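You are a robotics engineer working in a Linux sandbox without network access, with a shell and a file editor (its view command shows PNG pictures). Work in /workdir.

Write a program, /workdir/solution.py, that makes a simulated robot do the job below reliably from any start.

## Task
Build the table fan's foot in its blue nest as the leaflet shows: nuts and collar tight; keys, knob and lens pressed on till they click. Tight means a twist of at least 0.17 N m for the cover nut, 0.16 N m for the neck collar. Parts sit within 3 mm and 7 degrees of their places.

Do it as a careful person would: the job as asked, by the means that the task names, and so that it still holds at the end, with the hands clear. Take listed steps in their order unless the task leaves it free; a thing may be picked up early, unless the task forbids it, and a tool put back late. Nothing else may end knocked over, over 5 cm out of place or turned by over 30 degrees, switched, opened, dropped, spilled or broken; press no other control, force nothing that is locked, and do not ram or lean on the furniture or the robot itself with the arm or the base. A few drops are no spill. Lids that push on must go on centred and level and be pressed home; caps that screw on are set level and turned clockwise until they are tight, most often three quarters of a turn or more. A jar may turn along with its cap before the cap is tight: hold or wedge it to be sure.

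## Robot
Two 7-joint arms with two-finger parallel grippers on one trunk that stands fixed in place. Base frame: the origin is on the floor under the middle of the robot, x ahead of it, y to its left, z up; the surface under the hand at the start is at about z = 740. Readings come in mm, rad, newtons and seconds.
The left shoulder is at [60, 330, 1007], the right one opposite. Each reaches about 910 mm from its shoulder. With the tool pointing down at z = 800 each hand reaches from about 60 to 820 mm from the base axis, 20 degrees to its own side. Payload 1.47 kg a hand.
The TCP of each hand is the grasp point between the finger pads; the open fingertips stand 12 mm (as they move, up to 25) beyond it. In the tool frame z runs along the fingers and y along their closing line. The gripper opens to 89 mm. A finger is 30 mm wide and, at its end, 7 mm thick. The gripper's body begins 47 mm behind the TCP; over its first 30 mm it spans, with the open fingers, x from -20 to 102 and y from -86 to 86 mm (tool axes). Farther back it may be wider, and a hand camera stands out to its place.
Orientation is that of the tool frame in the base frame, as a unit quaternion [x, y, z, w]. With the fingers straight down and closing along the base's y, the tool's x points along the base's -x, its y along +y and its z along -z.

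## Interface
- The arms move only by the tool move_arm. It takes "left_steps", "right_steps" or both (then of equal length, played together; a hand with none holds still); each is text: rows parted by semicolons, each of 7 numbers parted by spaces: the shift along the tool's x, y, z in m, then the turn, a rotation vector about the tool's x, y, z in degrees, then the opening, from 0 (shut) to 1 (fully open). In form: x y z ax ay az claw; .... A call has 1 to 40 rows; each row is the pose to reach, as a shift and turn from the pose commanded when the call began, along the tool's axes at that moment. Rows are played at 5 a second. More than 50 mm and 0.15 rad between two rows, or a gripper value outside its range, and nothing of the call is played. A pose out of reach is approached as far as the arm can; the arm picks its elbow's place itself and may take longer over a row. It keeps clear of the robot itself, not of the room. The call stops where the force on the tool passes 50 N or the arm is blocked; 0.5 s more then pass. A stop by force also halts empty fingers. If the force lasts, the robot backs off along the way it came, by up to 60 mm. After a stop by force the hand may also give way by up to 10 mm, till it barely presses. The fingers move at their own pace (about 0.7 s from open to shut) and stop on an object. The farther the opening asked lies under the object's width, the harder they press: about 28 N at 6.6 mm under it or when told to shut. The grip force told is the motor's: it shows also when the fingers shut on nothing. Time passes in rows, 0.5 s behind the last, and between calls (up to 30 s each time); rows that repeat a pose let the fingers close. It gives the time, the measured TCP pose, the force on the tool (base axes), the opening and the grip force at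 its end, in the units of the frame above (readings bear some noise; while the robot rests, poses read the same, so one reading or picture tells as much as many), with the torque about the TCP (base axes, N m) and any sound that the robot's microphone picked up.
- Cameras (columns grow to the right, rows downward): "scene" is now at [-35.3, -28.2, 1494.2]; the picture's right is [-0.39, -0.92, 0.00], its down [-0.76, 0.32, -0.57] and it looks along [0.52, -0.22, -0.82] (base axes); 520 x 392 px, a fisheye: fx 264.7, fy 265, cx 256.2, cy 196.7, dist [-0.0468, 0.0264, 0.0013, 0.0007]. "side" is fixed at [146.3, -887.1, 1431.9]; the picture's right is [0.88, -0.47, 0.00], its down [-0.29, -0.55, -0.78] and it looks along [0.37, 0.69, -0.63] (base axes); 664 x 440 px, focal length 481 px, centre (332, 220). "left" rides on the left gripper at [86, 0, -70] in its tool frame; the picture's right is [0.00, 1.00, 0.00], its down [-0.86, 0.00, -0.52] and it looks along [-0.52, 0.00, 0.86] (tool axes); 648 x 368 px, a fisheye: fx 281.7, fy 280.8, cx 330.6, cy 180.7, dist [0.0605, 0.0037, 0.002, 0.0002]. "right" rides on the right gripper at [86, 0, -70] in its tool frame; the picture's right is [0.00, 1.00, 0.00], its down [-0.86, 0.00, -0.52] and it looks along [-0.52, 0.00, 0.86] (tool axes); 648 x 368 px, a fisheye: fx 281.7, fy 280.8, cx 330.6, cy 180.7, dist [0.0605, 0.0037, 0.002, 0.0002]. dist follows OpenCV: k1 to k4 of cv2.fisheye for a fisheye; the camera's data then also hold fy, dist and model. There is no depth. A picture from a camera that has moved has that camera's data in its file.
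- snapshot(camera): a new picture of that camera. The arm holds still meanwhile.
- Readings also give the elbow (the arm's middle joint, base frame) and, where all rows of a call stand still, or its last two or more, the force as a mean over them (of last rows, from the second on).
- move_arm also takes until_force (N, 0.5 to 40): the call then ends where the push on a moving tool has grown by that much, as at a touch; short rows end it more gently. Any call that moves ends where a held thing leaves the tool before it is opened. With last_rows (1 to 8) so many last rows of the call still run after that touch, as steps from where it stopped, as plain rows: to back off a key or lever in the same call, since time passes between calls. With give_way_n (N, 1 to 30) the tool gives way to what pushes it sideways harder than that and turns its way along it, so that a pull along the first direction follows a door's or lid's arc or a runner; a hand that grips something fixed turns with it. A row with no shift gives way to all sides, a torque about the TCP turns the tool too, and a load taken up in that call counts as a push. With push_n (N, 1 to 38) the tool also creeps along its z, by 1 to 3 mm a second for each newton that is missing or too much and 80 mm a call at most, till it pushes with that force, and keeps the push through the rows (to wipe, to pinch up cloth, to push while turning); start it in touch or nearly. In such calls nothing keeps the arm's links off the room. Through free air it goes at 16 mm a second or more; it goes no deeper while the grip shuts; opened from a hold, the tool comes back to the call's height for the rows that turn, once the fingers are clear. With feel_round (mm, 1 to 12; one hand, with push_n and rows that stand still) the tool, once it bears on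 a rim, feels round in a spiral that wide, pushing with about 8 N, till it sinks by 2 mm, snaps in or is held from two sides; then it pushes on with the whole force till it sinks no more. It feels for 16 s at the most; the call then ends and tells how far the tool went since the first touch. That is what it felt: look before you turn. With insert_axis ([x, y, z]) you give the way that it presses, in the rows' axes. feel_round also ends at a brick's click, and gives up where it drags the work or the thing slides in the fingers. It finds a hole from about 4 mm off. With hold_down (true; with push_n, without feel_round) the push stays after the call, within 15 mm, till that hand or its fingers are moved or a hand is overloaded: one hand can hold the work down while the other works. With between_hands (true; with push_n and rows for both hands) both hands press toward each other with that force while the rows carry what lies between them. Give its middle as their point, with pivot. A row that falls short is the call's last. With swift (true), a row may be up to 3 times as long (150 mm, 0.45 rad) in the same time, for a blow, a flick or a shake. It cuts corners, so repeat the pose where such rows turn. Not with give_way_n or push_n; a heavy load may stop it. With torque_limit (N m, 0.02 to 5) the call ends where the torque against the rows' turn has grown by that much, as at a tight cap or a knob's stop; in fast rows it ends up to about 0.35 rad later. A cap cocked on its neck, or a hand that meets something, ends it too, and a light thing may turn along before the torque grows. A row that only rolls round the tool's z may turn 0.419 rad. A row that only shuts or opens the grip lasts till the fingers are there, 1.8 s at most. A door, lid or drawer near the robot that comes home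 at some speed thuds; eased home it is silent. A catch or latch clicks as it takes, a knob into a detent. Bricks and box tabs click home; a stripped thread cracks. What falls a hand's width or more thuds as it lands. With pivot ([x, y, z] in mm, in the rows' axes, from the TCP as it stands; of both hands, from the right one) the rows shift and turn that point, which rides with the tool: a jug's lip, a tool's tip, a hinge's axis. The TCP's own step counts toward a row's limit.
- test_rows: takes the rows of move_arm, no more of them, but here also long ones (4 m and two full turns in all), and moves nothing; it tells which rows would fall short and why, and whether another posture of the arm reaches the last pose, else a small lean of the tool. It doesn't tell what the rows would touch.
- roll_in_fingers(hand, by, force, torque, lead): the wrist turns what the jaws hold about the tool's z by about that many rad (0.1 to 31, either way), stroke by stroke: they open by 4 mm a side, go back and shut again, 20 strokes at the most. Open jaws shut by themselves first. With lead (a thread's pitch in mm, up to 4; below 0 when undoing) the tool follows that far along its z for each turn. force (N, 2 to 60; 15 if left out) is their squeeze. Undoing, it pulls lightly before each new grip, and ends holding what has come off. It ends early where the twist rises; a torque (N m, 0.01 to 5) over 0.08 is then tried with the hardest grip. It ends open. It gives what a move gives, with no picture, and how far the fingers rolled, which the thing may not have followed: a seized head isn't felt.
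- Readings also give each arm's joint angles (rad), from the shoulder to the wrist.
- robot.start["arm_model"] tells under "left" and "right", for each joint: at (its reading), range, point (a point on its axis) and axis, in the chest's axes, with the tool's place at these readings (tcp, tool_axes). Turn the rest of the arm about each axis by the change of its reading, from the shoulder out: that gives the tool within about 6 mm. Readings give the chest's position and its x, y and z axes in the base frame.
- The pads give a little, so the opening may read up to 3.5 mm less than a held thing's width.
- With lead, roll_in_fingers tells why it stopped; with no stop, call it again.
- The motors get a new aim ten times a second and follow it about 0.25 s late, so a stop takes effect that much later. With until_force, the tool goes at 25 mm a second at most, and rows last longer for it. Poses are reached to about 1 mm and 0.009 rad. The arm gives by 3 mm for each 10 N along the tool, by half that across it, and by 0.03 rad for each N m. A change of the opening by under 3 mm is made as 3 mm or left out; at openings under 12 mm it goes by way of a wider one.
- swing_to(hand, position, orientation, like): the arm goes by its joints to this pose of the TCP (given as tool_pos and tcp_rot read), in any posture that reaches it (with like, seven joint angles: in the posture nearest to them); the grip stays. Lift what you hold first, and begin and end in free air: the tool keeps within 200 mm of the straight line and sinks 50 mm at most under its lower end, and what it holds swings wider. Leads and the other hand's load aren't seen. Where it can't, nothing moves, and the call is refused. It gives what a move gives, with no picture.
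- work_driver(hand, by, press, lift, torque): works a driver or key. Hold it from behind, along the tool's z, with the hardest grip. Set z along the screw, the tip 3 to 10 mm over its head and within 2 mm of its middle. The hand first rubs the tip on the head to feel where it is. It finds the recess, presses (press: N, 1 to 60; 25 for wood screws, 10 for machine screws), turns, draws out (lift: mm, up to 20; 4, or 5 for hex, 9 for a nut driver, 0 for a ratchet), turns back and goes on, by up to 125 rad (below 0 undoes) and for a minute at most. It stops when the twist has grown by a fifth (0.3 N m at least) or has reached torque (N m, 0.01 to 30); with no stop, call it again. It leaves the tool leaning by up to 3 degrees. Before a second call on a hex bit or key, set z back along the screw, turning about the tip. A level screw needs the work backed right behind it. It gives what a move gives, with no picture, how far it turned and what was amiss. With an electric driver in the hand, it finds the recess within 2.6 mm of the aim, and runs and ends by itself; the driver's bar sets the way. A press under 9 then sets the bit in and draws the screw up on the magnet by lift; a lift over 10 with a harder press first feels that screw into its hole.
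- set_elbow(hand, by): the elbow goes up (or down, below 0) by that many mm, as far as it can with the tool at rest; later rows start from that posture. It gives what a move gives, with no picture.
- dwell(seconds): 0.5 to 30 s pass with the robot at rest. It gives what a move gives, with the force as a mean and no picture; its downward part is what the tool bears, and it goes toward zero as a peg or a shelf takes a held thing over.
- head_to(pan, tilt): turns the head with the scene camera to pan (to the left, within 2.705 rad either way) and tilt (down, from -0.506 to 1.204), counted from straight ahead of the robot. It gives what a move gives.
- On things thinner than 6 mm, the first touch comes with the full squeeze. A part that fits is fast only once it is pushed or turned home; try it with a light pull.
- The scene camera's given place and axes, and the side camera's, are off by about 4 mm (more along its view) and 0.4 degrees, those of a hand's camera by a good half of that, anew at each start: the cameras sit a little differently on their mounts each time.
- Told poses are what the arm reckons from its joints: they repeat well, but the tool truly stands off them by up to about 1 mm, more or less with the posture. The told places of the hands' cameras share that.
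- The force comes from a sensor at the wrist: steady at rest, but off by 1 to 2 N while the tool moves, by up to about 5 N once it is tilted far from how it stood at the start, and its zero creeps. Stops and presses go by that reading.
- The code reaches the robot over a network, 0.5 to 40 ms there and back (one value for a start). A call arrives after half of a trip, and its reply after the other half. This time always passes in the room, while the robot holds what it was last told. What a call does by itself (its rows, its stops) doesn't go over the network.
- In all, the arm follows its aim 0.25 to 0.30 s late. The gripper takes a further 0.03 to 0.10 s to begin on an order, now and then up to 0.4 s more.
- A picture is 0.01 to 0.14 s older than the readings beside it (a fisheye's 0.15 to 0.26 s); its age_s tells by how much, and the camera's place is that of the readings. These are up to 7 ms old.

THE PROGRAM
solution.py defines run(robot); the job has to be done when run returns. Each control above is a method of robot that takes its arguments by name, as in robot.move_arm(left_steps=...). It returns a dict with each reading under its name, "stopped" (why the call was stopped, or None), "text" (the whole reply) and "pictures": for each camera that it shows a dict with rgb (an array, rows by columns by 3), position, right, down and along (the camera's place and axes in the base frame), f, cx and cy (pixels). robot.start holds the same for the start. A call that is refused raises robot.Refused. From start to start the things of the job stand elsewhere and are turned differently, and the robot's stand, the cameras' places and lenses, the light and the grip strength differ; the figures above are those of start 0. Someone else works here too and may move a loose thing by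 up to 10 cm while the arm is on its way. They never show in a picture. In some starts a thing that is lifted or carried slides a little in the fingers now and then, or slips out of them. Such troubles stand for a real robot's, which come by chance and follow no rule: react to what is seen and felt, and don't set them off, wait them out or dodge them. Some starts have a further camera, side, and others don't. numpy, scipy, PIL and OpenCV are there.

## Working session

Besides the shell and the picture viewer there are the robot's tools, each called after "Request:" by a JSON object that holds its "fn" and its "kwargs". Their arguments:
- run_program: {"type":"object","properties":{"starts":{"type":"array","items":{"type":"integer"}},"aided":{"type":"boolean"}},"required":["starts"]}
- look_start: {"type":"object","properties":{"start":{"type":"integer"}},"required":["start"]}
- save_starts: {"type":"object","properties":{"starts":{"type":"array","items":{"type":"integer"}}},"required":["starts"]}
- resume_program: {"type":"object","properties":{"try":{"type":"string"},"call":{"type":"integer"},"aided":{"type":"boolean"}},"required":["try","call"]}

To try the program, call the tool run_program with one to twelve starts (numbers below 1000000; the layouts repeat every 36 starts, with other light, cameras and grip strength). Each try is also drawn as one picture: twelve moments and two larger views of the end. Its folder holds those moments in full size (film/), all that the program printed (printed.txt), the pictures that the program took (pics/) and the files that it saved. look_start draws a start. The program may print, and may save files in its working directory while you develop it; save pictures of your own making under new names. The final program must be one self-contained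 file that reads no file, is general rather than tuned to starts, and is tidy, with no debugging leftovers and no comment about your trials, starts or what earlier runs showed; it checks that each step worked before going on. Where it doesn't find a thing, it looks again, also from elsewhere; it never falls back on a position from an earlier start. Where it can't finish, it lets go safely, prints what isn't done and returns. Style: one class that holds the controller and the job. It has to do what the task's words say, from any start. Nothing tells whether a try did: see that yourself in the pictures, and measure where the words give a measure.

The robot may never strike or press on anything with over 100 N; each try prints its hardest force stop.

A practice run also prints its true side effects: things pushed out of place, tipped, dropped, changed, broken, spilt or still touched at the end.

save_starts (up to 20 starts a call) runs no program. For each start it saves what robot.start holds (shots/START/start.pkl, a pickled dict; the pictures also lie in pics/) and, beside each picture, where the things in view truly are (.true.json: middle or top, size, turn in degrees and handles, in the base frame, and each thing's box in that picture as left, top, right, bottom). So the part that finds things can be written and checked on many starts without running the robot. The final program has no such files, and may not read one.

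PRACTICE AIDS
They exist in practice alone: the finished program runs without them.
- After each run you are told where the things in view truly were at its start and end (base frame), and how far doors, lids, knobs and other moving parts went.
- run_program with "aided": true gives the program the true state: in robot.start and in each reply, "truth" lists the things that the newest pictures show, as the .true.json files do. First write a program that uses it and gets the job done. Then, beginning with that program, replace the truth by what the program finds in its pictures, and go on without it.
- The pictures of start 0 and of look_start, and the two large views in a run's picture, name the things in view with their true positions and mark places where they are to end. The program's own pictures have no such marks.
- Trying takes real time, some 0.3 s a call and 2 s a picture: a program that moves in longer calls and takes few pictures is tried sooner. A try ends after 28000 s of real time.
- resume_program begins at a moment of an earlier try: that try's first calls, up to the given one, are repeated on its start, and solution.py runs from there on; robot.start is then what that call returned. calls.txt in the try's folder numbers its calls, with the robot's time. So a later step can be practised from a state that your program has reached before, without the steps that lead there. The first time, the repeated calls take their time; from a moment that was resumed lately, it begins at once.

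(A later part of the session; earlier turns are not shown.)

```bash
cd /workdir && cat src/a_geometry.py src/b_models.py
```

```text
"""Builds the table fan's foot in its nest, in the order of the leaflet.

Lengths are in mm and angles in degrees; poses are 4 x 4 matrices. Things are modelled as sets of
upright prisms, found by their colours and measured by fitting their edges to the pictures of the
hand cameras, which are first calibrated on the nest.
"""
from functools import lru_cache
from types import SimpleNamespace as Record

import cv2
import numpy as np
from scipy.spatial.transform import Rotation


# ---------------------------------------------------------------------------------------- frames

def twist(move):
    """The pose of a shift (three numbers) and a rotation vector (three more)."""
    pose = np.eye(4)
    pose[:3, 3] = move[:3]
    pose[:3, :3] = cv2.Rodrigues(np.radians(np.array(move[3:6], float)))[0]
    return pose


def untwist(pose):
    return np.r_[pose[:3, 3], Rotation.from_matrix(pose[:3, :3]).as_rotvec(degrees=True)]


def frame(x=0.0, y=0.0, z=0.0, yaw=0.0):
    return twist([x, y, z, 0, 0, yaw])


def tool_frame(position, heading, lean=0.0):
    """Fingers down, the camera's side toward heading, the fingertips leant toward that side."""
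    return frame(*position, heading) @ np.diag([1.0, -1, -1, 1]) @ twist([0, 0, 0, 0, lean, 0])


def at_height(pose, z):
    return frame(z=z - pose[2, 3]) @ pose


def carry(pose, points):
    return np.asarray(points, float) @ pose[:3, :3].T + pose[:3, 3]


def yaw_of(pose):
    return np.degrees(np.arctan2(pose[1, 0], pose[0, 0]))


def wrap(angle, period=360):
    return (angle + period / 2) % period - period / 2


def apart(a, b):
    """The level distance between two poses."""
    return np.hypot(*(a[:2, 3] - b[:2, 3]))


inverse = np.linalg.inv


# ---------------------------------------------------------------------------------------- shapes

LIGHTER, DARKER = (0.6, 0.6, 0.6), (-0.6, -0.6, -0.6)
REDDER, LESS_RED, BLUER, GREYER = (1, 0, 0), (-1, 0, 0), (0, -0.7, 1.2), (1.3, -0.3, -0.3)


def box(length, width, foot, top, at=(0, 0), corner=0, hole=False, edges='tfs', step=(0, 0, 0)):
    """An upright prism, or a hole of that form.

    edges names those that show in pictures: the top's, the foot's and the sides'. step is the way
    in which the colour changes inward over them, where that is known.
    """
    return Record(half=np.array([length, width]) / 2, foot=foot, top=top, at=np.array(at, float),
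                  corner=corner, hole=hole, edges=edges, step=step)


def disc(diameter, foot, top, **more):
    return box(diameter, diameter, foot, top, corner=diameter / 2, **more)


def bore(diameter, foot, top, step=DARKER, **more):
    return disc(diameter, foot, top, hole=True, edges='t', step=step, **more)


def side_distance(prism, points):
    """How far points lie outside the prism's outline; below zero within it."""
    d = np.abs(points[..., :2] - prism.at) - prism.half + prism.corner
    return (np.hypot(np.maximum(d[..., 0], 0), np.maximum(d[..., 1], 0))
            + np.minimum(np.maximum(d[..., 0], d[..., 1]), 0) - prism.corner)


def within(shape, points, skin=0.15):
    inside = np.zeros(points.shape[:-1], bool)
    z = points[..., 2]
    for prism in shape:
        grown = skin if prism.hole else -skin
        hit = (z > prism.foot - skin) & (z < prism.top + grown)
        hit[hit] = side_distance(prism, points[hit]) < grown
        inside = inside & ~hit if prism.hole else inside | hit
    return inside


def outline(prism, gap):
    """Points round the prism and the outward normals there."""
    points, normals = [], []
    core = prism.half - prism.corner
    for k, sign in enumerate(([1, 1], [-1, 1], [-1, -1], [1, -1])):
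        if prism.corner > 1.5:
            count = int(np.ceil(prism.corner * np.pi / 2 / gap))
            angle = (k + (np.arange(count) + 0.5) / count) * np.pi / 2
            normals.append(np.c_[np.cos(angle), np.sin(angle)])
            points.append(core * sign + prism.corner * normals[-1])
        reach = core[k % 2] - 0.75
        if reach > 0:
            normal = np.array([[0, 1], [-1, 0], [0, -1], [1, 0]][k])
            along = np.linspace(-reach, reach, int(2 * reach / gap) + 2)
            points.append(normal * prism.half + along[:, None] * np.abs(normal[::-1]))
            normals.append(np.tile(normal, (len(along), 1)))
    return np.vstack(points) + prism.at, np.vstack(normals)


def edges_of(shape, eye, gap):
    """Rows of a point on an edge, the edge's direction there and the colour step over it."""
    rows = []

    def add(xy, z, direction, step):
        count = len(xy) if np.ndim(xy) == 2 else len(z)
        rows.append(np.hstack([np.broadcast_to(xy, (count, 2)), np.broadcast_to(z, count)[:, None],
                               np.broadcast_to(direction, (count, 3)), np.tile(step, (count, 1))]))

    for prism in shape:
        xy, normal = outline(prism, gap)
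        tangent = np.c_[-normal[:, 1], normal[:, 0], np.zeros(len(xy))]
        if 't' in prism.edges:
            # Where the side shows as a thin strip, its upper edge can't be told from its lower one.
            slant = (normal * (eye[:2] - xy)).sum(1) / np.linalg.norm(eye - [*prism.at, prism.top])
            plain = prism.hole | (slant < 0.01) | (slant > 0.13)
            add(xy[plain], prism.top, tangent[plain], prism.step)
        if 'f' in prism.edges:
            add(xy, prism.foot, -tangent, prism.step)
        if 's' in prism.edges:
            view = eye[:2] - prism.at
            if (prism.half == prism.corner).all():
                spread = np.arccos(min(1, prism.corner / np.hypot(*view)))
                angle = np.arctan2(view[1], view[0]) + np.array([spread, -spread])
                corners = prism.corner * np.c_[np.cos(angle), np.sin(angle)]
            else:
                corners = (prism.half - 0.3 * prism.corner) * [[1, 1], [-1, 1], [-1, -1], [1, -1]]
            for corner in corners:
                up = np.sign(corner[1] * view[0] - corner[0] * view[1])
                add(corner + prism.at, np.arange(prism.foot + 1.5, prism.top - 1, gap), (0, 0, up),
                    prism.step)
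    return np.vstack(rows)


def in_sight(points, eye, things):
    """Which points none of the things, pairs of a shape and its pose, hides from the eye."""
    way = eye - points
    way /= np.linalg.norm(way, axis=1)[:, None]
    depths = np.r_[np.geomspace(0.8, 12, 9), np.arange(16, 190, 4.5)]
    probes = points[:, None] + way[:, None] * depths[:, None]
    free = np.ones(len(points), bool)
    for shape, pose in things:
        free[free] = ~within(shape, carry(inverse(pose), probes[free])).any(1)
    return free


def clearance(points, things, enough=10.0):
    """The least distance from the points to the things, up to enough; below zero within one."""
    least = enough
    for shape, pose in things:
        low = points[points[:, 2] < pose[2, 3] + max(prism.top for prism in shape) + enough]
        local = carry(inverse(pose), low)
        for prism in shape:
            if len(local) and not prism.hole:
                aside, above = side_distance(prism, local), local[:, 2] - prism.top
                least = min(least, (np.hypot(np.maximum(aside, 0), np.maximum(above, 0))
                                    + np.minimum(np.maximum(aside, above), 0)).min())
    return least


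# ------------------------------------------------------------------------------------- the robot

HANDS = ('left', 'right')
SHOULDER = {'left': np.array([60.0, 330, 1007]), 'right': np.array([60.0, -330, 1007])}
CAMERA = np.array([86.0, 0, -70])   # in the tool frame
FULL_OPENING = 89.0
GIVE = np.array([0.15, 0.15, 0.3])  # mm for each newton on the tool, along its axes
MOST_SWING = 155                    # of the camera's side from straight outward: the wrist's range


def azimuth(hand, position):
    return np.degrees(np.arctan2(position[1] - SHOULDER[hand][1], position[0] - SHOULDER[hand][0]))


def swing_of(hand, tool):
    return wrap(yaw_of(tool) - azimuth(hand, tool[:3, 3]))


def spare_reach(hand, tool):
    """How much farther the arm could stretch in this pose."""
    wrist = tool[:3, 3] - 246.7 * tool[:3, 2] - SHOULDER[hand]
    along = wrist @ tool[:3, 2]
    return 649 - np.hypot(along, np.linalg.norm(wrist - along * tool[:3, 2]) - 76)


def is_steep(tool):
    """Whether the hand leans as it does at either end of a quarter turn."""
    return not -0.3 < tool[2, 0] < 0.8


def reaches(hand, tool):
    """Whether the arm can take this pose. It leans steeply only in its own plane, well ahead of it."""
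    spare, swing = spare_reach(hand, tool), abs(swing_of(hand, tool))
    if is_steep(tool):
        return 7 < spare < 440 and swing < 11 and abs(azimuth(hand, tool[:3, 3])) < 38
    return spare > 7 and swing < MOST_SWING


def tip_depth(opening):
    """How far the fingertips stand beyond the TCP: their links swing on an arc."""
    return np.sqrt(55 ** 2 - (opening / 2 - 9) ** 2) - 29.8


def finger_shape(opening, margin=0.0):
    """The two fingers with their links, in the tool frame."""
    tip = tip_depth(opening)
    return [box(width + 2 * margin, thickness + 2 * margin, tip - upper, tip - lower + margin,
                at=(0, side * (opening + thickness) / 2), edges='')
            for side in (1, -1)
            for width, thickness, lower, upper in ((30, 7, 0, 17), (32, 13, 16, 41),
                                                   (38, 22, 40, 53), (38, 36, 52, 76))]


@lru_cache(maxsize=None)
def hand_points(width, opening):
    """Points on the hand in the tool frame: wrist, body, camera, and the fingers both open and shut
    to that width."""
    fingers = finger_shape(opening) + finger_shape(width)[::4]
    body = [box(122, 172, -77, -47, at=(41, 0)), box(170, 120, -160, -75, at=(35, 0)),
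            box(180, 110, -290, -200, at=(-40, 0))]
    points = []
    for prism, gap in [(p, 3) for p in fingers] + [(p, 15) for p in body]:
        x, y = (np.linspace(m - h, m + h, int(2 * h / gap) + 2) for m, h in zip(prism.at, prism.half))
        points += [[a, b, prism.top] for a in x for b in y]
        points += [[a, b, z] for a in x[[0, -1]] for b in y
                   for z in np.linspace(prism.foot, prism.top, 4)[:-1]]
    return np.array(points)


# ------------------------------------------------------------------------------------ the things
# The nest's frame lies on the bench under its middle: x to the right and y to the rear, as the
# leaflet draws it. A part's frame lies under the middle of its foot.

PLATE, DECK = 16.0, 54.0            # the tops of the base plate and of the fitted cover
STUDS = ((-68, 36), (68, 36))
LAMP_AT, TIMER_AT, SWITCH_AT, NECK_AT = (8, -4), (62, -36), (-34, -42), (0, 38)
CAPACITOR_AT, TERMINAL_AT = (0, 38), (-52, -6)
LAMP_SEAT_TOP = 28.0
STEMS = (-33, -11, 11, 33)


def fence(length, width, at):
    return [box(length + 6.7, width + 6.7, PLATE, 24, at=at, edges='t', step=LIGHTER),
            box(length + 2.5, width + 2.5, PLATE, 24, at=at, hole=True, edges='t', step=DARKER)]


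NEST = [box(246, 165, 0, 9, edges=''),
        box(224.8, 165, 0, 15, edges='t', step=(0, 0, 1.2)),
        box(199.8, 139.6, 0, 15.2, corner=10, edges='t', step=(0.8, 0, -1))]
BASE = (NEST + fence(38, 20, CAPACITOR_AT) + fence(36, 14, TERMINAL_AT) + fence(92, 24, SWITCH_AT)
        + fence(40, 40, TIMER_AT)
        + [disc(19.2, PLATE, LAMP_SEAT_TOP, at=LAMP_AT, edges='t', step=LIGHTER),
           bore(13, PLATE, LAMP_SEAT_TOP, at=LAMP_AT)]
        + [disc(6, PLATE, 63.5, at=at, edges='') for at in STUDS]
        + [disc(6.4, 9, 10, at=(x, y), edges='t', step=REDDER)
           for x in (-121, 121) for y in (-77, 77)])

BENCH_SOCKET = [box(32, 44, 0, 3), disc(21, 3, 14)]
BENCH_SOCKET_AT = (-370, 50)
OFF_BENCH = [box(2000, 400, 0, 2, at=(0, -398)), *[box(400, 2000, 0, 2, at=(x, 0)) for x in (-780, 780)]]
LEAFLET = [box(200, 424, 0, z + 20, at=(100 + z * np.tan(np.radians(30)), 0), edges='')
           for z in range(0, 260, 20)]


def tint(brightness, redness, blueness):
    """The ranges of a colour's tones, as tones_of gives them."""
    return np.array([np.log(brightness), redness, blueness]).T


BLACK = tint((25, 170), (-0.2, 0.25), (-0.2, 0.12))
WHITE = tint((160, 400), (-0.15, 0.12), (-0.2, 0.12))
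CHROME = tint((85, 400), (-0.3, 0.1), (-0.15, 0.12))
BRASS = tint((90, 400), (-0.05, 0.4), (-1.6, -0.12))
PAPER = tint((70, 400), (-0.2, 0.2), (-0.3, 0.15))
KEY_TINTS = {'red': tint((110, 300), (0.55, 1.6), (-0.4, 0.15)), 'white': WHITE,
             'yellow': tint((140, 400), (0, 0.3), (-1.6, -0.4)),
             'blue': tint((110, 300), (-0.9, -0.1), (0.25, 0.9))}


def grip(width, tips, heading=0, at=(0, 0), aside=0, lean=0, fits=True):
    """A way to hold a part: the width there, the fingertips' height over its foot, the hand's
    heading and place in its frame, how far the fingers stand aside and how they lean. Some grips
    only serve to fetch the part, not to fit it. hold is the tool's pose in the part's frame."""
    hold = tool_frame((0, 0, 0), heading, lean)
    hold[:3, 3] = [*at, tips] - carry(hold, [aside, 0, tip_depth(width)])
    return Record(width=width, tips=tips, heading=heading, at=at, aside=aside, lean=lean, fits=fits,
                  hold=hold, rights=False)


def kind(name, shape, face, colour, period, grips):
    """A kind of part. It is found by the colour of its level face at that height; period is the
    turn after which it looks the same, zero for a round part."""
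    part = Record(name=name, shape=shape, face=face, colour=colour, period=period, grips=grips,
                  radius=np.linalg.norm(outline(shape[0], 2)[0], axis=1).max(),
                  height=max(prism.top for prism in shape), form=shape, lie=np.eye(4), righted=None)
    part.upright, part.postures = part, [part]
    return part


WEIGHT = kind('weight', [disc(46, 0, 20, edges='t', step=GREYER), bore(7, 0, 20)],
              20, BLACK, 0, [grip(46, 4), grip(46, 10)])
CAPACITOR = kind('capacitor', [box(38, 20, 0, 26, edges='t', step=GREYER)]
                 + [box(3, 5, 26, 32, at=(x, 0), edges='') for x in (-12, 12)],
                 26, BLACK, 180, [grip(20, 11), grip(38, 11, 90)])
TERMINAL = kind('terminal block', [box(36, 14, 0, 18)],
                18, tint((70, 220), (-0.8, -0.05), (-0.7, -0.17)), 180,
                [grip(14, 10), grip(36, 10, 90)])
LAMP = kind('lamp', [disc(12, 0, 31, step=REDDER), disc(8, 31, 45, edges='ts', step=REDDER)],
            45, tint((130, 400), (0.05, 0.45), (-0.8, -0.2)), 0, [grip(12, 15)])
SWITCH = kind('switch', [box(92, 24, 0, 23.5, edges='t', step=GREYER)]
              + [box(side, side, foot, top, at=(x, 0), edges='')
                 for x in STEMS for side, foot, top in ((8, 23.5, 39), (4, 39, 47.5))],
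              23.5, tint((45, 170), (0.08, 0.7), (-0.6, -0.07)), 180,
              [grip(24, 11), grip(74, 26, 90, fits=False)])
TIMER = kind('timer', [box(40, 40, 0, 26, step=REDDER), disc(6, 44.5, 52, edges='s'),
                       disc(9, 26, 44.5, edges='s', step=(0, -0.5, -1))],
             26, tint((130, 300), (-0.1, 0.2), (-0.4, -0.12)), 90, [grip(40, 11)])
COVER = kind('cover', [box(200, 140, 0, 38, corner=10, edges='t', step=REDDER),
                       disc(34, 38, 60, at=NECK_AT, edges='t'), bore(26, 38, 60, at=NECK_AT),
                       disc(32, 38, 43, at=TIMER_AT, edges=''), bore(12, 0, 43, at=TIMER_AT),
                       bore(9.8, 0, 38, at=LAMP_AT), *[bore(6.5, 0, 38, at=at) for at in STUDS],
                       box(77.5, 11.8, 0, 38, at=SWITCH_AT, hole=True, edges='t', step=DARKER)],
             38, WHITE, 360, [grip(34, 41, heading, NECK_AT, fits=heading % 180 == 0)
                              for heading in range(0, 360, 30)])
NUT = kind('nut', [disc(23, 0, 12, edges='t', step=REDDER), bore(5.5, 0, 12, step=LESS_RED)],
           12, BRASS, 0, [grip(23, 3)])
KEYS = [kind(f'{name} key', [box(18.7, 23.7, 0, 13.5, corner=1, edges='t',
                                 step=BLUER if name == 'blue' else REDDER)], 13.5, colour, 180,
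             [*[grip(24, 3, aside=aside) for aside in (0, 5, -5)], grip(19, 3, 90, fits=False)])
        for name, colour in KEY_TINTS.items()]
RING = kind('trim ring', [disc(43, 0, 8, edges='t', step=REDDER), bore(33, 0, 8, step=LESS_RED)],
            8, CHROME, 0, [grip(43, 2)])
LENS = kind('lens', [disc(15, 0, 11, step=REDDER)],
            11, tint((120, 400), (0.33, 0.9), (-1.8, -0.45)), 0, [grip(15, 3)])
KNOB = kind('knob', [disc(28, 0, 14, edges=''), disc(26.5, 14, 15.5, edges='t', step=GREYER)],
            15.5, BLACK, 0, [grip(28, 5)])
TUBE = kind('tube', [disc(25, 0, 70, edges='t', step=REDDER), bore(19, 0, 70, step=LESS_RED)],
            70, CHROME, 0, [grip(25, 40)])
COLLAR = kind('collar', [disc(44, 0, 16, edges='t', step=GREYER), bore(26, 0, 16, step=LESS_RED)],
              16, BLACK, 0, [grip(45, 4)])


def toppled(part, form, heading, tilt, righted, purchase=None, colour=None):
    """The kind of the part as it lies when tilted toward a heading by 90 or 180 degrees.

    Its form is turned as lie tells, and its shape is the room that it then takes. A quarter turn
    that brings its side toward -x down makes it the righted kind. For that turn the fingers lean
    into the corner between that side and the bench; purchase is the width that they hold and their
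    distance from that side.
    """
    turn = twist([0, 0, 0, 0, tilt, 0]) @ frame(yaw=-heading)
    solids = [prism for prism in form if not prism.hole]
    ends = np.sort([carry(turn, [[*p.at - p.half, p.foot], [*p.at + p.half, p.top]]) for p in solids], 1)
    origin = np.r_[ends[0].mean(0)[:2], ends[..., 2].min()]
    shape = [box(*(high - low)[:2], low[2], high[2], (low + high)[:2] / 2, prism.corner * (tilt == 180))
             for prism, (low, high) in zip(solids, ends - origin)]
    length, width = 2 * shape[0].half
    width, front = purchase or (width, np.clip(length / 2 - 15, -6, 20))
    front += (ends - origin)[..., 0].min()
    grips = [grip(width, 2.5, side, (front + 30 * np.cos(np.radians(lean)), 0), -15 * np.sign(lean), lean, False)
             for side, lean in ((180, 55), (0, -35))[:1 + (tilt == 90)]]
    for way in grips:
        way.rights = True
    grips += [grip(span, 2, side, fits=False)
              for side, span in zip((90, 0, 270, 180), np.tile(2 * shape[0].half, 2)) if span < 80]
    lying = kind(part.name, shape, shape[0].top, part.colour if colour is None else colour,
                 part.period if tilt == 180 else 360, grips)
    lying.form, lying.lie, lying.upright, lying.righted = form, frame(*-origin) @ turn, part, righted
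    part.postures.append(lying)
    return lying


def may_topple(part, form, headings=(0,), overturns=False, **more):
    """Notes the sides on which the part may come to lie, and whether also on its top."""
    sides = [toppled(part, form, heading, 90, part, **more) for heading in headings]
    if overturns:
        toppled(part, form, headings[0], 180, sides[0])


may_topple(CAPACITOR, [box(38, 20, 0, 26), *[box(5, 1, 26, 32, at=(x, 0)) for x in (-12, 12)]], (90, 0))
may_topple(TERMINAL, [box(36, 14, 0, 18)], (90,), True)
may_topple(LAMP, [disc(12, 0, 31), disc(8, 31, 45)], colour=PAPER)
may_topple(SWITCH, [box(p.half[0] * 2, p.half[1] * 2, p.foot, p.top, p.at) for p in SWITCH.shape], (90,),
           purchase=(74, 25))
may_topple(TIMER, [box(40, 40, 0, 26), disc(9, 26, 44.5), disc(6, 44.5, 52)])
may_topple(NUT, [disc(23, 4, 12), disc(14, 0, 4), disc(5.5, 0, 12, hole=True, edges='tf')], overturns=True)
for key in KEYS:
    may_topple(key, [box(18.7, 23.7, 0, 13.5)], (0, 90), True)
may_topple(LENS, [disc(15, 0, 11)], overturns=True)
may_topple(KNOB, [disc(28, 0, 15.5)], overturns=True)
may_topple(TUBE, [disc(25, 0, 70), disc(19, 0, 70, hole=True, edges='tf')])
may_topple(COLLAR, [disc(44, 0, 16), disc(26, 0, 16, hole=True, edges='tf')], overturns=True)


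def stems_and_keys(count):
    """What shows of the switch through the cover, with so many keys on."""
    return ([box(side, side, foot, top, at=(x, 0), edges='t', step=LIGHTER)
             for x in STEMS for side, foot, top in ((8, 23.5, 39), (4.8, 39, 47.5))]
            + [box(18.7, 23.7, 39.5, 53.9, at=(x, 0), corner=1, edges='t') for x in STEMS[:count]])


def step(part, at, z, entry, caught=None, on=None, nudge=8, clicks=False, torque=0.0, pitch=0.0):
    """Where a part goes in the nest; on is the part that carries it. Its foot may first touch at
    the entry height, and has found its way in once it is lower than caught. nudge is the push, in
    newtons, that it bears on its way there without tipping in the fingers."""
    return Record(kind=part, seat=frame(*at, z), entry=entry, caught=caught or z + 2, on=on,
                  nudge=nudge, clicks=clicks, torque=torque, pitch=pitch)


STEPS = [*[step(WEIGHT, at, PLATE, 63.5) for at in STUDS],
         step(CAPACITOR, CAPACITOR_AT, PLATE, 24), step(TERMINAL, TERMINAL_AT, PLATE, 24),
         step(LAMP, LAMP_AT, PLATE, LAMP_SEAT_TOP),
         step(SWITCH, SWITCH_AT, PLATE, 24), step(TIMER, TIMER_AT, PLATE, 24),
         step(COVER, (0, 0), PLATE, 45),
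         *[step(NUT, at, DECK, 63.5, 61.5, torque=0.17, pitch=1.0) for at in STUDS],
         *[step(key, np.add(SWITCH_AT, (x, 0)), 55.5, 63.5, 60.5, SWITCH, clicks=True)
           for key, x in zip(KEYS, STEMS)],
         step(RING, TIMER_AT, DECK, 60, nudge=4), step(LENS, LAMP_AT, DECK, 62, 59, clicks=True),
         step(KNOB, TIMER_AT, 60.5, 69, 66, TIMER, clicks=True),
         step(TUBE, NECK_AT, DECK, 76),
         step(COLLAR, NECK_AT, 67, 124, 73.3, nudge=4, torque=0.16, pitch=1.5)]

# The switch looks the same both ways round, but each stem has a catch only for its own key. The
# first key is tried on the stem at the other end: if it meets its catch there, the switch is turned.
KEY_TRIAL = step(KEYS[0], np.add(SWITCH_AT, (STEMS[-1], 0)), 55, 63.5, on=SWITCH)
FREE_SINKING = 7.6                  # a key sinks farther than this on a stem that is not its own
PROBING_SPOTS = sorted(((0.8 * x, 0.8 * y) for x in range(-3, 4) for y in range(-3, 4) if x * x + y * y < 11),
                       key=lambda spot: np.hypot(spot[0], 1.3 * spot[1]))
```

```bash
cd /workdir && cat src/c_vision.py src/d_finding.py
```

```text
# -------------------------------------------------------------------------------------- pictures

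def make_view(picture, tool=None, opening=FULL_OPENING):
    """A picture with its camera; for a hand's camera also the tool's pose and its fingers."""
    u, _, v = np.linalg.svd(np.array([picture['right'], picture['down'], picture['along']]).T)
    pose = np.eye(4)
    pose[:3, :3], pose[:3, 3] = u @ v, picture['position']
    colour = cv2.GaussianBlur(picture['rgb'].astype(np.float32), (0, 0), 0.7)
    return Record(colour=colour, tones=tones_of(colour), pose=pose, tool=tool, opening=opening,
                  focal=np.array([picture['f'], picture['fy']]),
                  centre=np.array([picture['cx'], picture['cy']]), dist=np.array(picture['dist']))


def tones_of(colour):
    """The logarithms of brightness, redness and blueness, with the teal bench as light meter."""
    red, green, blue = cv2.split(colour)
    bench = (green > 1.5 * red) & (np.abs(blue - green) < 0.2 * green) & (green > 30)
    gain = 110 / np.median(colour[bench], 0)[[1, 1, 2]] if bench.sum() > 2000 else 1
    red, green, blue = cv2.split(np.log(colour * gain + 2))
    return np.dstack([np.maximum(np.maximum(red, green), blue), red - green, blue - green])


def likeness(tones, colour):
    """One where the tones lie in the colour's ranges, falling to zero just outside them."""
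    beyond = np.maximum(colour[0] - tones, tones - colour[1]).max(-1)
    return np.clip(1 - beyond / 0.12, 0, 1).astype(np.float32)


def remounted(view, mount):
    return Record(**{**vars(view), 'pose': view.pose @ mount})


def project(view, points):
    q = (points - view.pose[:3, 3]) @ view.pose[:3, :3]
    radius = np.hypot(q[..., 0], q[..., 1]) + 1e-9
    angle = np.arctan2(radius, q[..., 2])
    bent = angle * np.polyval([*view.dist[::-1], 1], angle * angle)
    return q[..., :2] * (bent / radius)[..., None] * view.focal + view.centre


def in_picture(view, pixels):
    rows, columns = view.colour.shape[:2]
    last = rows - (3 if view.tool is None else 32)
    return ((pixels[..., 1] > 2) & (pixels[..., 1] < last)
            & (np.linalg.norm(pixels - view.centre, axis=-1) < 0.46 * columns))


def sample(image, pixels):
    pixels = pixels.astype(np.float32)
    return cv2.remap(image, pixels[..., 0], pixels[..., 1], cv2.INTER_LINEAR)


def level_grid(middle, half, z, gap):
    """Points of a level plane; the columns run along x and the rows along y."""
    x, y = (m + np.arange(-int(h / gap), int(h / gap) + 1) * gap for m, h in zip(middle, half))
    return np.dstack([*np.meshgrid(x, y), np.full((len(y), len(x)), z)])


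def find_edges(view, pixels, normals, steps, reach):
    """Along each normal, the offset and the strength of the best edge within reach."""
    along = np.arange(-reach - 1, reach + 1.01, 0.5)
    lines = pixels[:, None] + along[:, None] * normals[:, None]
    beside = (normals[:, ::-1] * [-1.2, 1.2])[:, None]
    profile = sum(sample(view.colour, lines + k * beside) for k in (-1, 0, 1)) / 3
    change = profile[:, 2:] - profile[:, :-2]
    slope = np.where(steps.any(1)[:, None], np.maximum((change * steps[:, None]).sum(2), 0),
                     np.linalg.norm(change, axis=2))
    before, here, after = slope[:, :-2], slope[:, 1:-1], slope[:, 2:]
    peaks = here * ((here > before) & (here >= after))
    best = np.arange(len(pixels)), (peaks * np.exp(-2 * (along[2:-2] / reach) ** 2)).argmax(1)
    bend = np.minimum(before[best] - 2 * here[best] + after[best], -1e-6)
    shift = np.clip(0.25 * (before[best] - after[best]) / bend, -0.25, 0.25)
    return along[2:-2][best[1]] + shift, peaks[best]


def fit(views, shape, pose, slack, searches, others=(), mount_slack=(0,) * 6, gap=1.5, lie=np.eye(4)):
    """Moves a shape, and the camera on its mount, till the shape's edges lie on those in the views.

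    slack and mount_slack tell how far each of the six freedoms is likely to be off, searches how
    many pixels wide each round looks, others what may hide the shape and lie how it lies in the
    pose. The result's match is the share of the edge points that found an edge at their place.
    """
    slack = np.array([*slack, *mount_slack], float)
    free = np.flatnonzero(slack)
    move = np.zeros(12)
    seen = []
    for view in views:
        eye = view.pose[:3, 3]
        rows = edges_of(shape, carry(inverse(pose @ lie), eye), gap)
        rows = rows[in_picture(view, project(view, carry(pose @ lie, rows[:, :3])))]
        things = [(shape, pose @ lie), (finger_shape(view.opening, 0.8), view.tool), *others]
        rows = rows[in_sight(carry(pose @ lie, rows[:, :3]), eye, things)]
        if len(rows):
            seen.append((view, rows))
    if not seen:
        return Record(pose=pose, move=move[:6], mount=np.eye(4), match=0.0, points=0)

    def pixels_at(move, nudge=0.0):
        placed, mount = pose @ twist(move[:6]) @ lie, twist(move[6:])
        return [project(remounted(view, mount), carry(placed, rows[:, :3] + nudge * rows[:, 3:6]))
                for view, rows in seen]

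    for reach in (*searches, 2):
        pixels, normals, offsets, weights = pixels_at(move), [], [], []
        for (view, rows), here, ahead in zip(seen, pixels, pixels_at(move, 0.1)):
            way = ahead - here
            normals.append(way[:, ::-1] * [1, -1] / (np.linalg.norm(way, axis=1)[:, None] + 1e-9))
            offset, strength = find_edges(view, here, normals[-1], rows[:, 6:], reach)
            offsets.append(offset)
            weights.append(np.clip((strength - 1.5) / 8, 0, 1))
        pixels, normals = np.vstack(pixels), np.vstack(normals)
        offsets, weights = np.hstack(offsets), np.hstack(weights)
        slopes = np.array([((np.vstack(pixels_at(move + 0.01 * np.eye(12)[k])) - pixels)
                            * normals).sum(1) / 0.01 for k in free]).T
        step = np.zeros(len(free))
        for scale in (0.8, 0.5, 0.3, 0.2, 0.2):
            trust = weights / (1 + ((offsets - slopes @ step) / (scale * reach)) ** 2)
            step = np.linalg.solve(slopes.T @ (slopes * trust[:, None]) + np.diag(slack[free] ** -2),
                                   slopes.T @ (trust * offsets) - move[free] / slack[free] ** 2)
        move[free] += step
    on_edge = np.sqrt(weights) * np.exp(-((offsets - slopes @ step) / 1.0) ** 2)
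    return Record(pose=pose @ twist(move[:6]), move=move[:6], mount=twist(move[6:]),
                  match=on_edge.mean(), points=len(on_edge))


def measure(views, part, pose, shift, rise, searches, others=()):
    """Fits a part that rests level, and may be off by about so much sideways and in height."""
    slack = shift, shift, rise, 0, 0, 2 * shift * bool(part.period)
    return fit(views, part.form, pose, slack, searches, others, lie=part.lie)


# --------------------------------------------------------------------------------- finding parts

LEAST_SCORE = 0.2


def silhouette(view, shape, pose):
    """A mask of the pixels that the shape covers."""
    mask = np.zeros(view.colour.shape[:2], np.float32)
    for prism in shape:
        if not prism.hole:
            xy = outline(prism, 4)[0]
            points = np.vstack([np.c_[xy, np.full(len(xy), z)] for z in (prism.foot, prism.top)])
            hull = cv2.convexHull(project(view, carry(pose, points)).astype(np.int32))
            cv2.fillConvexPoly(mask, hull, 1)
    return mask


def unhidden(view):
    """A mask of the pixels that the fingers and the picture's border leave free."""
    pixels = np.dstack(np.meshgrid(*map(np.arange, view.colour.shape[1::-1])))
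    return in_picture(view, pixels) * (1 - silhouette(view, finger_shape(view.opening, 2.5), view.tool))


def slide_between(before, after, part, pose):
    """How far a held part, at that pose in the first view, has slid down by the second; zero if
    the two can't be matched, as with a part that mirrors its surroundings."""
    covered = cv2.dilate(silhouette(before, part.shape, pose), np.ones((5, 5)))
    pixels = np.argwhere(covered * before.mask * after.mask)[:, ::-1]
    pixels = pixels[None, ::len(pixels) // 20000 + 1]
    first, second = (np.tanh(np.linalg.norm(cv2.Sobel(np.log(view.colour + 12), -1, 0, 1), axis=2) / 0.64)
                     for view in (before, after))
    face = carry(pose, [0, 0, part.face])

    def match(slide):
        shift = project(before, face - [0, 0, slide]) - project(before, face)
        return np.corrcoef(sample(first, pixels), sample(second, pixels + shift))[0, 1]

    best = max(np.arange(-6, 16, 0.25), key=match)
    return best if match(best) > 0.35 else 0.0


def colour_map(views, colour, grid):
    """How well the grid's points have the colour, over the views that see them from nearby."""
    total, weights = np.zeros(grid.shape[:2]), np.full(grid.shape[:2], 0.05)
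    for view in views:
        eye = view.pose[:3, 3]
        near = np.ix_(np.abs(grid[:, 0, 1] - eye[1]) < 300, np.abs(grid[0, :, 0] - eye[0]) < 300)
        if grid[near].size:
            pixels = project(view, grid[near])
            distance = np.linalg.norm(grid[near][..., :2] - eye[:2], axis=2)
            weight = sample(view.mask, pixels) * np.clip((300 - distance) / 130, 0, 1)
            total[near] += weight * likeness(sample(view.tones, pixels), colour)
            weights[near] += weight
    return (total / weights).astype(np.float32)


def template_peaks(image, grid, templates, count, spacing):
    """The best places for any of the templates, which are given by their yaws: scores and poses."""
    best, yaws = np.full(image.shape, -1.0, np.float32), np.zeros(image.shape)
    for yaw, template in templates.items():
        score = cv2.filter2D(image, -1, template.astype(np.float32), borderType=cv2.BORDER_CONSTANT)
        yaws[score > best] = yaw
        best = np.maximum(best, score)
    peaks = []
    for _ in range(count):
        at = np.unravel_index(best.argmax(), best.shape)
        if best[at] > 0.2:
            peaks.append((best[at], frame(*grid[at], yaws[at])))
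        best[np.linalg.norm(grid - grid[at], axis=2) < spacing] = -1
    return peaks


def face_and_margin(part, z, gap, yaw=0.0):
    """A level grid round the part, with the masks of its face and of a margin round its body."""
    grid = level_grid((0, 0), (part.radius + 8,) * 2, z, gap)
    points = carry(frame(yaw=-yaw), grid)
    body = within(part.shape, points + [0, 0, 0.5 if z == 0 else -0.5], 0)
    distance = gap * cv2.distanceTransform((~body).astype(np.uint8), cv2.DIST_L2, 3)
    return grid, body & ~within(part.shape, points + [0, 0, 2], 0), (distance > 2) & (distance < 7)


def colour_score(views, part, pose):
    """How much better the part's colour shows on its face than on the bench round it."""
    gap = 1 + part.radius / 30
    top, face, _ = face_and_margin(part, part.face, gap)
    foot, _, margin = face_and_margin(part, 0, gap)
    shares = []
    for points in (carry(pose, top[face]), carry(pose, foot[margin])):
        seen = []
        for view in views:
            pixels = project(view, points)[None]
            free = (sample(view.mask, pixels)[0] > 0.5) & in_sight(points, view.pose[:3, 3],
                                                                   [(part.shape, pose)])
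            seen += list(likeness(sample(view.tones, pixels)[0, free], part.colour))
        shares.append(sum(seen) / max(len(seen), len(points) / 3))
    return shares[0] - shares[1]


def best_views(views, pose, count=4):
    """The views that see this place best."""
    def rank(view):
        hidden = sample(view.mask, project(view, pose[None, None, :3, 3]))[0, 0] < 0.5
        return apart(view.pose, pose) + 1000 * hidden

    views = sorted(views, key=rank)[:count]
    return [view for view in views if rank(view) < max(290, rank(views[0]) + 1)]


def candidates(views, part, middle, half, bench, fixed, count):
    """Places in an area where the part may stand, each measured and scored from zero to one."""
    gap = 1.0 if max(half) < 100 and part.radius < 60 else 1.5 if part.radius < 60 else 3.0
    grid = level_grid(middle, np.add(half, part.radius), bench + part.face, gap)
    image = colour_map(views, part.colour, grid)
    for shape, pose in fixed:
        image[within(shape, carry(inverse(pose), grid * [1, 1, 0] + [0, 0, bench + 1]))] = 0
    turns = int(np.radians(part.period) * part.radius / (2 * gap)) + 1
    templates = {}
    for yaw in np.arange(turns) * part.period / turns:
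        _, face, margin = face_and_margin(part, part.face, gap, yaw)
        templates[yaw] = face / face.sum() - margin / margin.sum()
    found = []
    for _, peak in template_peaks(image, grid, templates, count, part.radius + 5):
        for turn in (0, 180) if part.period == 360 else (0,):
            pose = at_height(peak, bench) @ frame(yaw=turn)
            near = best_views(views, pose)
            result = max((measure(near, part, pose, 4, 0, searches)
                          for searches in ((5, 3, 2.5), (12, 9, 6, 4, 2.5))), key=lambda r: r.match)
            found.append(Record(kind=part, pose=result.pose, sure=True,
                                score=result.match * colour_score(near, part, result.pose)))
    return sorted(found, key=lambda item: -item.score)


def overlap(a, b):
    """Whether two sightings claim the same room."""
    return any(side_distance(one.kind.shape[0], carry(inverse(one.pose), other.pose[:3, 3])) < 3
               for one, other in ((a, b), (b, a)))


def find_parts(views, kinds, nest, fixed, upset=None):
    """Sightings of the parts on the bench, as many of each kind as the list names. Parts of the
    upset kind may lie in any posture."""
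    wanted = [part.name for part in kinds]
    sightings = []
    for part in {part.name: part for part in kinds}.values():
        count = 3 + 2 * wanted.count(part.name) if part.radius < 60 else 1
        for posture in part.postures if part is upset else [part]:
            sightings += candidates(views, posture, nest[:2, 3] + [55, 0], (270, 560), nest[2, 3], fixed, count)
    found = []
    for item in sorted(sightings, key=lambda item: -item.score):
        if (item.score > LEAST_SCORE and item.kind.name in wanted
                and not any(overlap(item, other) for other in found)):
            found.append(item)
            wanted.remove(item.kind.name)
    return found


def recognise(views, step, place, room, others):
    """The sighting of the step's part near a place, in whichever posture, or None."""
    fixed = [thing for thing in room.things[:4]]
    seen = [item for posture in step.kind.postures
            for item in candidates(views, posture, place[:2, 3], (130, 130), room.nest[2, 3], fixed, 3)
            if item.score > 0.1 and not any(overlap(item, other) for other in others)]
    return max(seen, key=lambda item: item.score, default=None)


def find_nest(view, z):
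    """The pose of the blue frame in a view that shows the whole of it, or None."""
    gap = 2.0
    grid = level_grid((600, 0), (400, 500), z + 12, gap)
    pixels = project(view, grid)
    red, green, blue = cv2.split(sample(view.colour, pixels))
    mask = (blue > 1.25 * green) & (blue > 1.4 * red) & (blue > 35) & in_picture(view, pixels)
    templates = {}
    for yaw in np.arange(-135, -44, 1.5):
        points = carry(frame(yaw=-yaw), level_grid((0, 0), (160, 160), 0, gap))
        rim = (side_distance(NEST[0], points) < 0) & (side_distance(NEST[2], points) > 0)
        templates[yaw] = rim / rim.sum()
    peaks = template_peaks(mask.astype(np.float32), grid, templates, 1, 0)
    return at_height(peaks[0][1], z) if peaks and peaks[0][0] > 0.5 else None


def find_leaflet(views, nest):
    """The pose of the leaflet's foot, or None."""
    gap = 3.0
    grid = level_grid(nest[:2, 3] + [270, 0], (130, 420), nest[2, 3], gap)
    templates = {}
    for yaw in np.arange(-15, 15.1, 0.75):
        x, y, _ = cv2.split(carry(frame(yaw=-yaw), level_grid((0, 0), (75, 230), 0, gap)))
        templates[yaw] = np.sign(x) * ((np.abs(x) < 15) & (np.abs(y) < 212)) * gap ** 2 / (15 * 424)
    peaks = template_peaks(colour_map(views, PAPER, grid), grid, templates, 1, 0)
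    return peaks[0][1] if peaks else None


# -------------------------------------------------------------------------------------- planning

def fetching_grips(part):
    """The part's grips, the upright ones also with leaning fingers that hold it near their lower
    corners and so reach farther."""
    inset = min(2 + 0.2 * part.face, 9)
    return [way for way in part.grips if way.rights or not way.aside] + [
        grip(way.width, (way.tips if way.tips > 12 else 2) + inset * np.sin(np.radians(lean)),
             way.heading, way.at, inset - 15, lean, way.fits)
        for way in part.grips if not way.aside for lean in (14, 26, 38, 50)]


def best_stance(hand, poses, way, openings, room, least):
    """Of these poses of a part, the one that suits the grip best, with the hand's opening.

    The arm must reach it and lift the part to the room's ceiling, and the hand must keep the least
    clearance from the room's things. None if no pose will do.
    """
    best = None
    for pose in poses:
        tool = pose @ way.hold
        if reaches(hand, tool) and reaches(hand, at_height(pose, room.ceiling) @ way.hold):
            for rank, opening in enumerate(openings):
                free = clearance(carry(tool, hand_points(way.width, opening)), room.things, 8.0)
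                merit = free - 2 * rank - (swing_of(hand, tool) / 100) ** 2
                if free > least and (best is None or merit > best.merit):
                    best = Record(pose=pose, tool=tool, opening=opening, merit=merit)
                if free > 6:
                    break
    return best


def alike(part, pose):
    """The poses in which the part looks as in this one."""
    return [pose @ frame(yaw=turn) for turn in range(0, 360, part.period or 10)]


def loose_stance(hand, poses, way, room):
    """The best stance round a part that is loose."""
    openings = [min(way.width + spare, FULL_OPENING) for spare in (16, 11, 7)]
    return best_stance(hand, poses, way, openings, room, 2.0)


def stances_in_nest(part, seat, room):
    """The hands and grips that can fit the part, each with its best stance."""
    stances = [(hand, way, best_stance(hand, alike(part, seat), way, [way.width + 5], room, 0.8))
               for hand in HANDS for way in part.grips if way.fits]
    return [entry for entry in stances if entry[2]]


def direct_plans(part, pose, places, room):
    """The ways to take the part from this pose straight to its place."""
    picks = [loose_stance(hand, alike(part, pose), way, room) for hand, way, _ in places]
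    return [Record(hand=hand, way=way, pick=pick, place=place, fits=True,
                   merit=pick.merit + min(place.merit, 3) - 0.1 * part.grips.index(way))
            for (hand, way, place), pick in zip(places, picks) if pick]


def turning_plans(part, pose, places, room):
    """The ways to lift the part out of its place and put it back the other way round."""
    picks = [loose_stance(hand, [min(alike(part, pose), key=lambda p: p[:3, 0] @ place.pose[:3, 0])], way, room)
             for hand, way, place in places]
    return [Record(hand=hand, way=way, pick=pick, place=place, fits=True, merit=pick.merit)
            for (hand, way, place), pick in zip(places, picks) if pick]


def is_handy(part, pose, places, room):
    """Whether the part could well be fitted from this pose or, if it lies, be turned up there."""
    if part.righted:
        return any(loose_stance(hand, alike(part, pose), way, room)
                   for hand in HANDS for way in part.grips if way.rights)
    lifted = at_height(pose, room.ceiling)
    return direct_plans(part, pose, [(hand, way, place) for hand, way, place in places
                                     if spare_reach(hand, lifted @ way.hold) > 22], room)


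def stance_to_set_down(hand, part, pose, way, places, room):
    """A stance that leaves the part handy on clear bench near the pose."""
    spots = level_grid(room.nest[:2, 3] + [20, 0], (180, 480), room.nest[2, 3], 20).reshape(-1, 3)
    rim = np.vstack([outline(prism, 4)[0] for prism in part.shape])
    rim = np.c_[np.vstack([rim, rim / 2]), np.ones(2 * len(rim))]
    inner, margin = part.shape[0].half.min(), 10.0 if part is COVER else 22.0
    for spot in spots[np.linalg.norm(spots - pose[:3, 3], axis=1).argsort()]:
        if clearance(spot[None] + [0, 0, 1], room.things, 200.0) < inner + margin:
            continue
        for turn in sorted(range(-180, 180, 15), key=abs):
            turned = frame(*spot, yaw_of(pose) + turn)
            if (reaches(hand, at_height(turned, room.ceiling) @ way.hold)
                    and clearance(carry(turned, rim), room.things, margin) >= margin):
                stance = loose_stance(hand, [turned], way, room)
                if stance and is_handy(part, turned, places, room):
                    return stance
    return None


def once_lifted(part, way):
    """The kind and the grip that a part is set down with; a righting grip gives it a quarter turn."""
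    if not way.rights:
        return part, way
    return part.righted, Record(**{**vars(way), 'hold': part.righted.lie @ inverse(part.lie) @ way.hold})


def fetch_plans(part, pose, places, room):
    """A way, if there is one, to turn the part up or to bring it to where it is handy."""
    picks = [(hand, way, loose_stance(hand, alike(part, pose), way, room))
             for hand in HANDS for way in fetching_grips(part)]
    plans = [Record(hand=hand, way=way, pick=pick, fits=False,
                    merit=pick.merit - abs(way.lean) / 8 - 2 * (not way.fits) + 20 * way.rights)
             for hand, way, pick in picks if pick]
    for plan in sorted(plans, key=lambda plan: -plan.merit)[:6]:
        lifted, way = once_lifted(part, plan.way)
        plan.place = stance_to_set_down(plan.hand, lifted, plan.pick.pose, way, places, room)
        if plan.place:
            return [plan]
    return []
```

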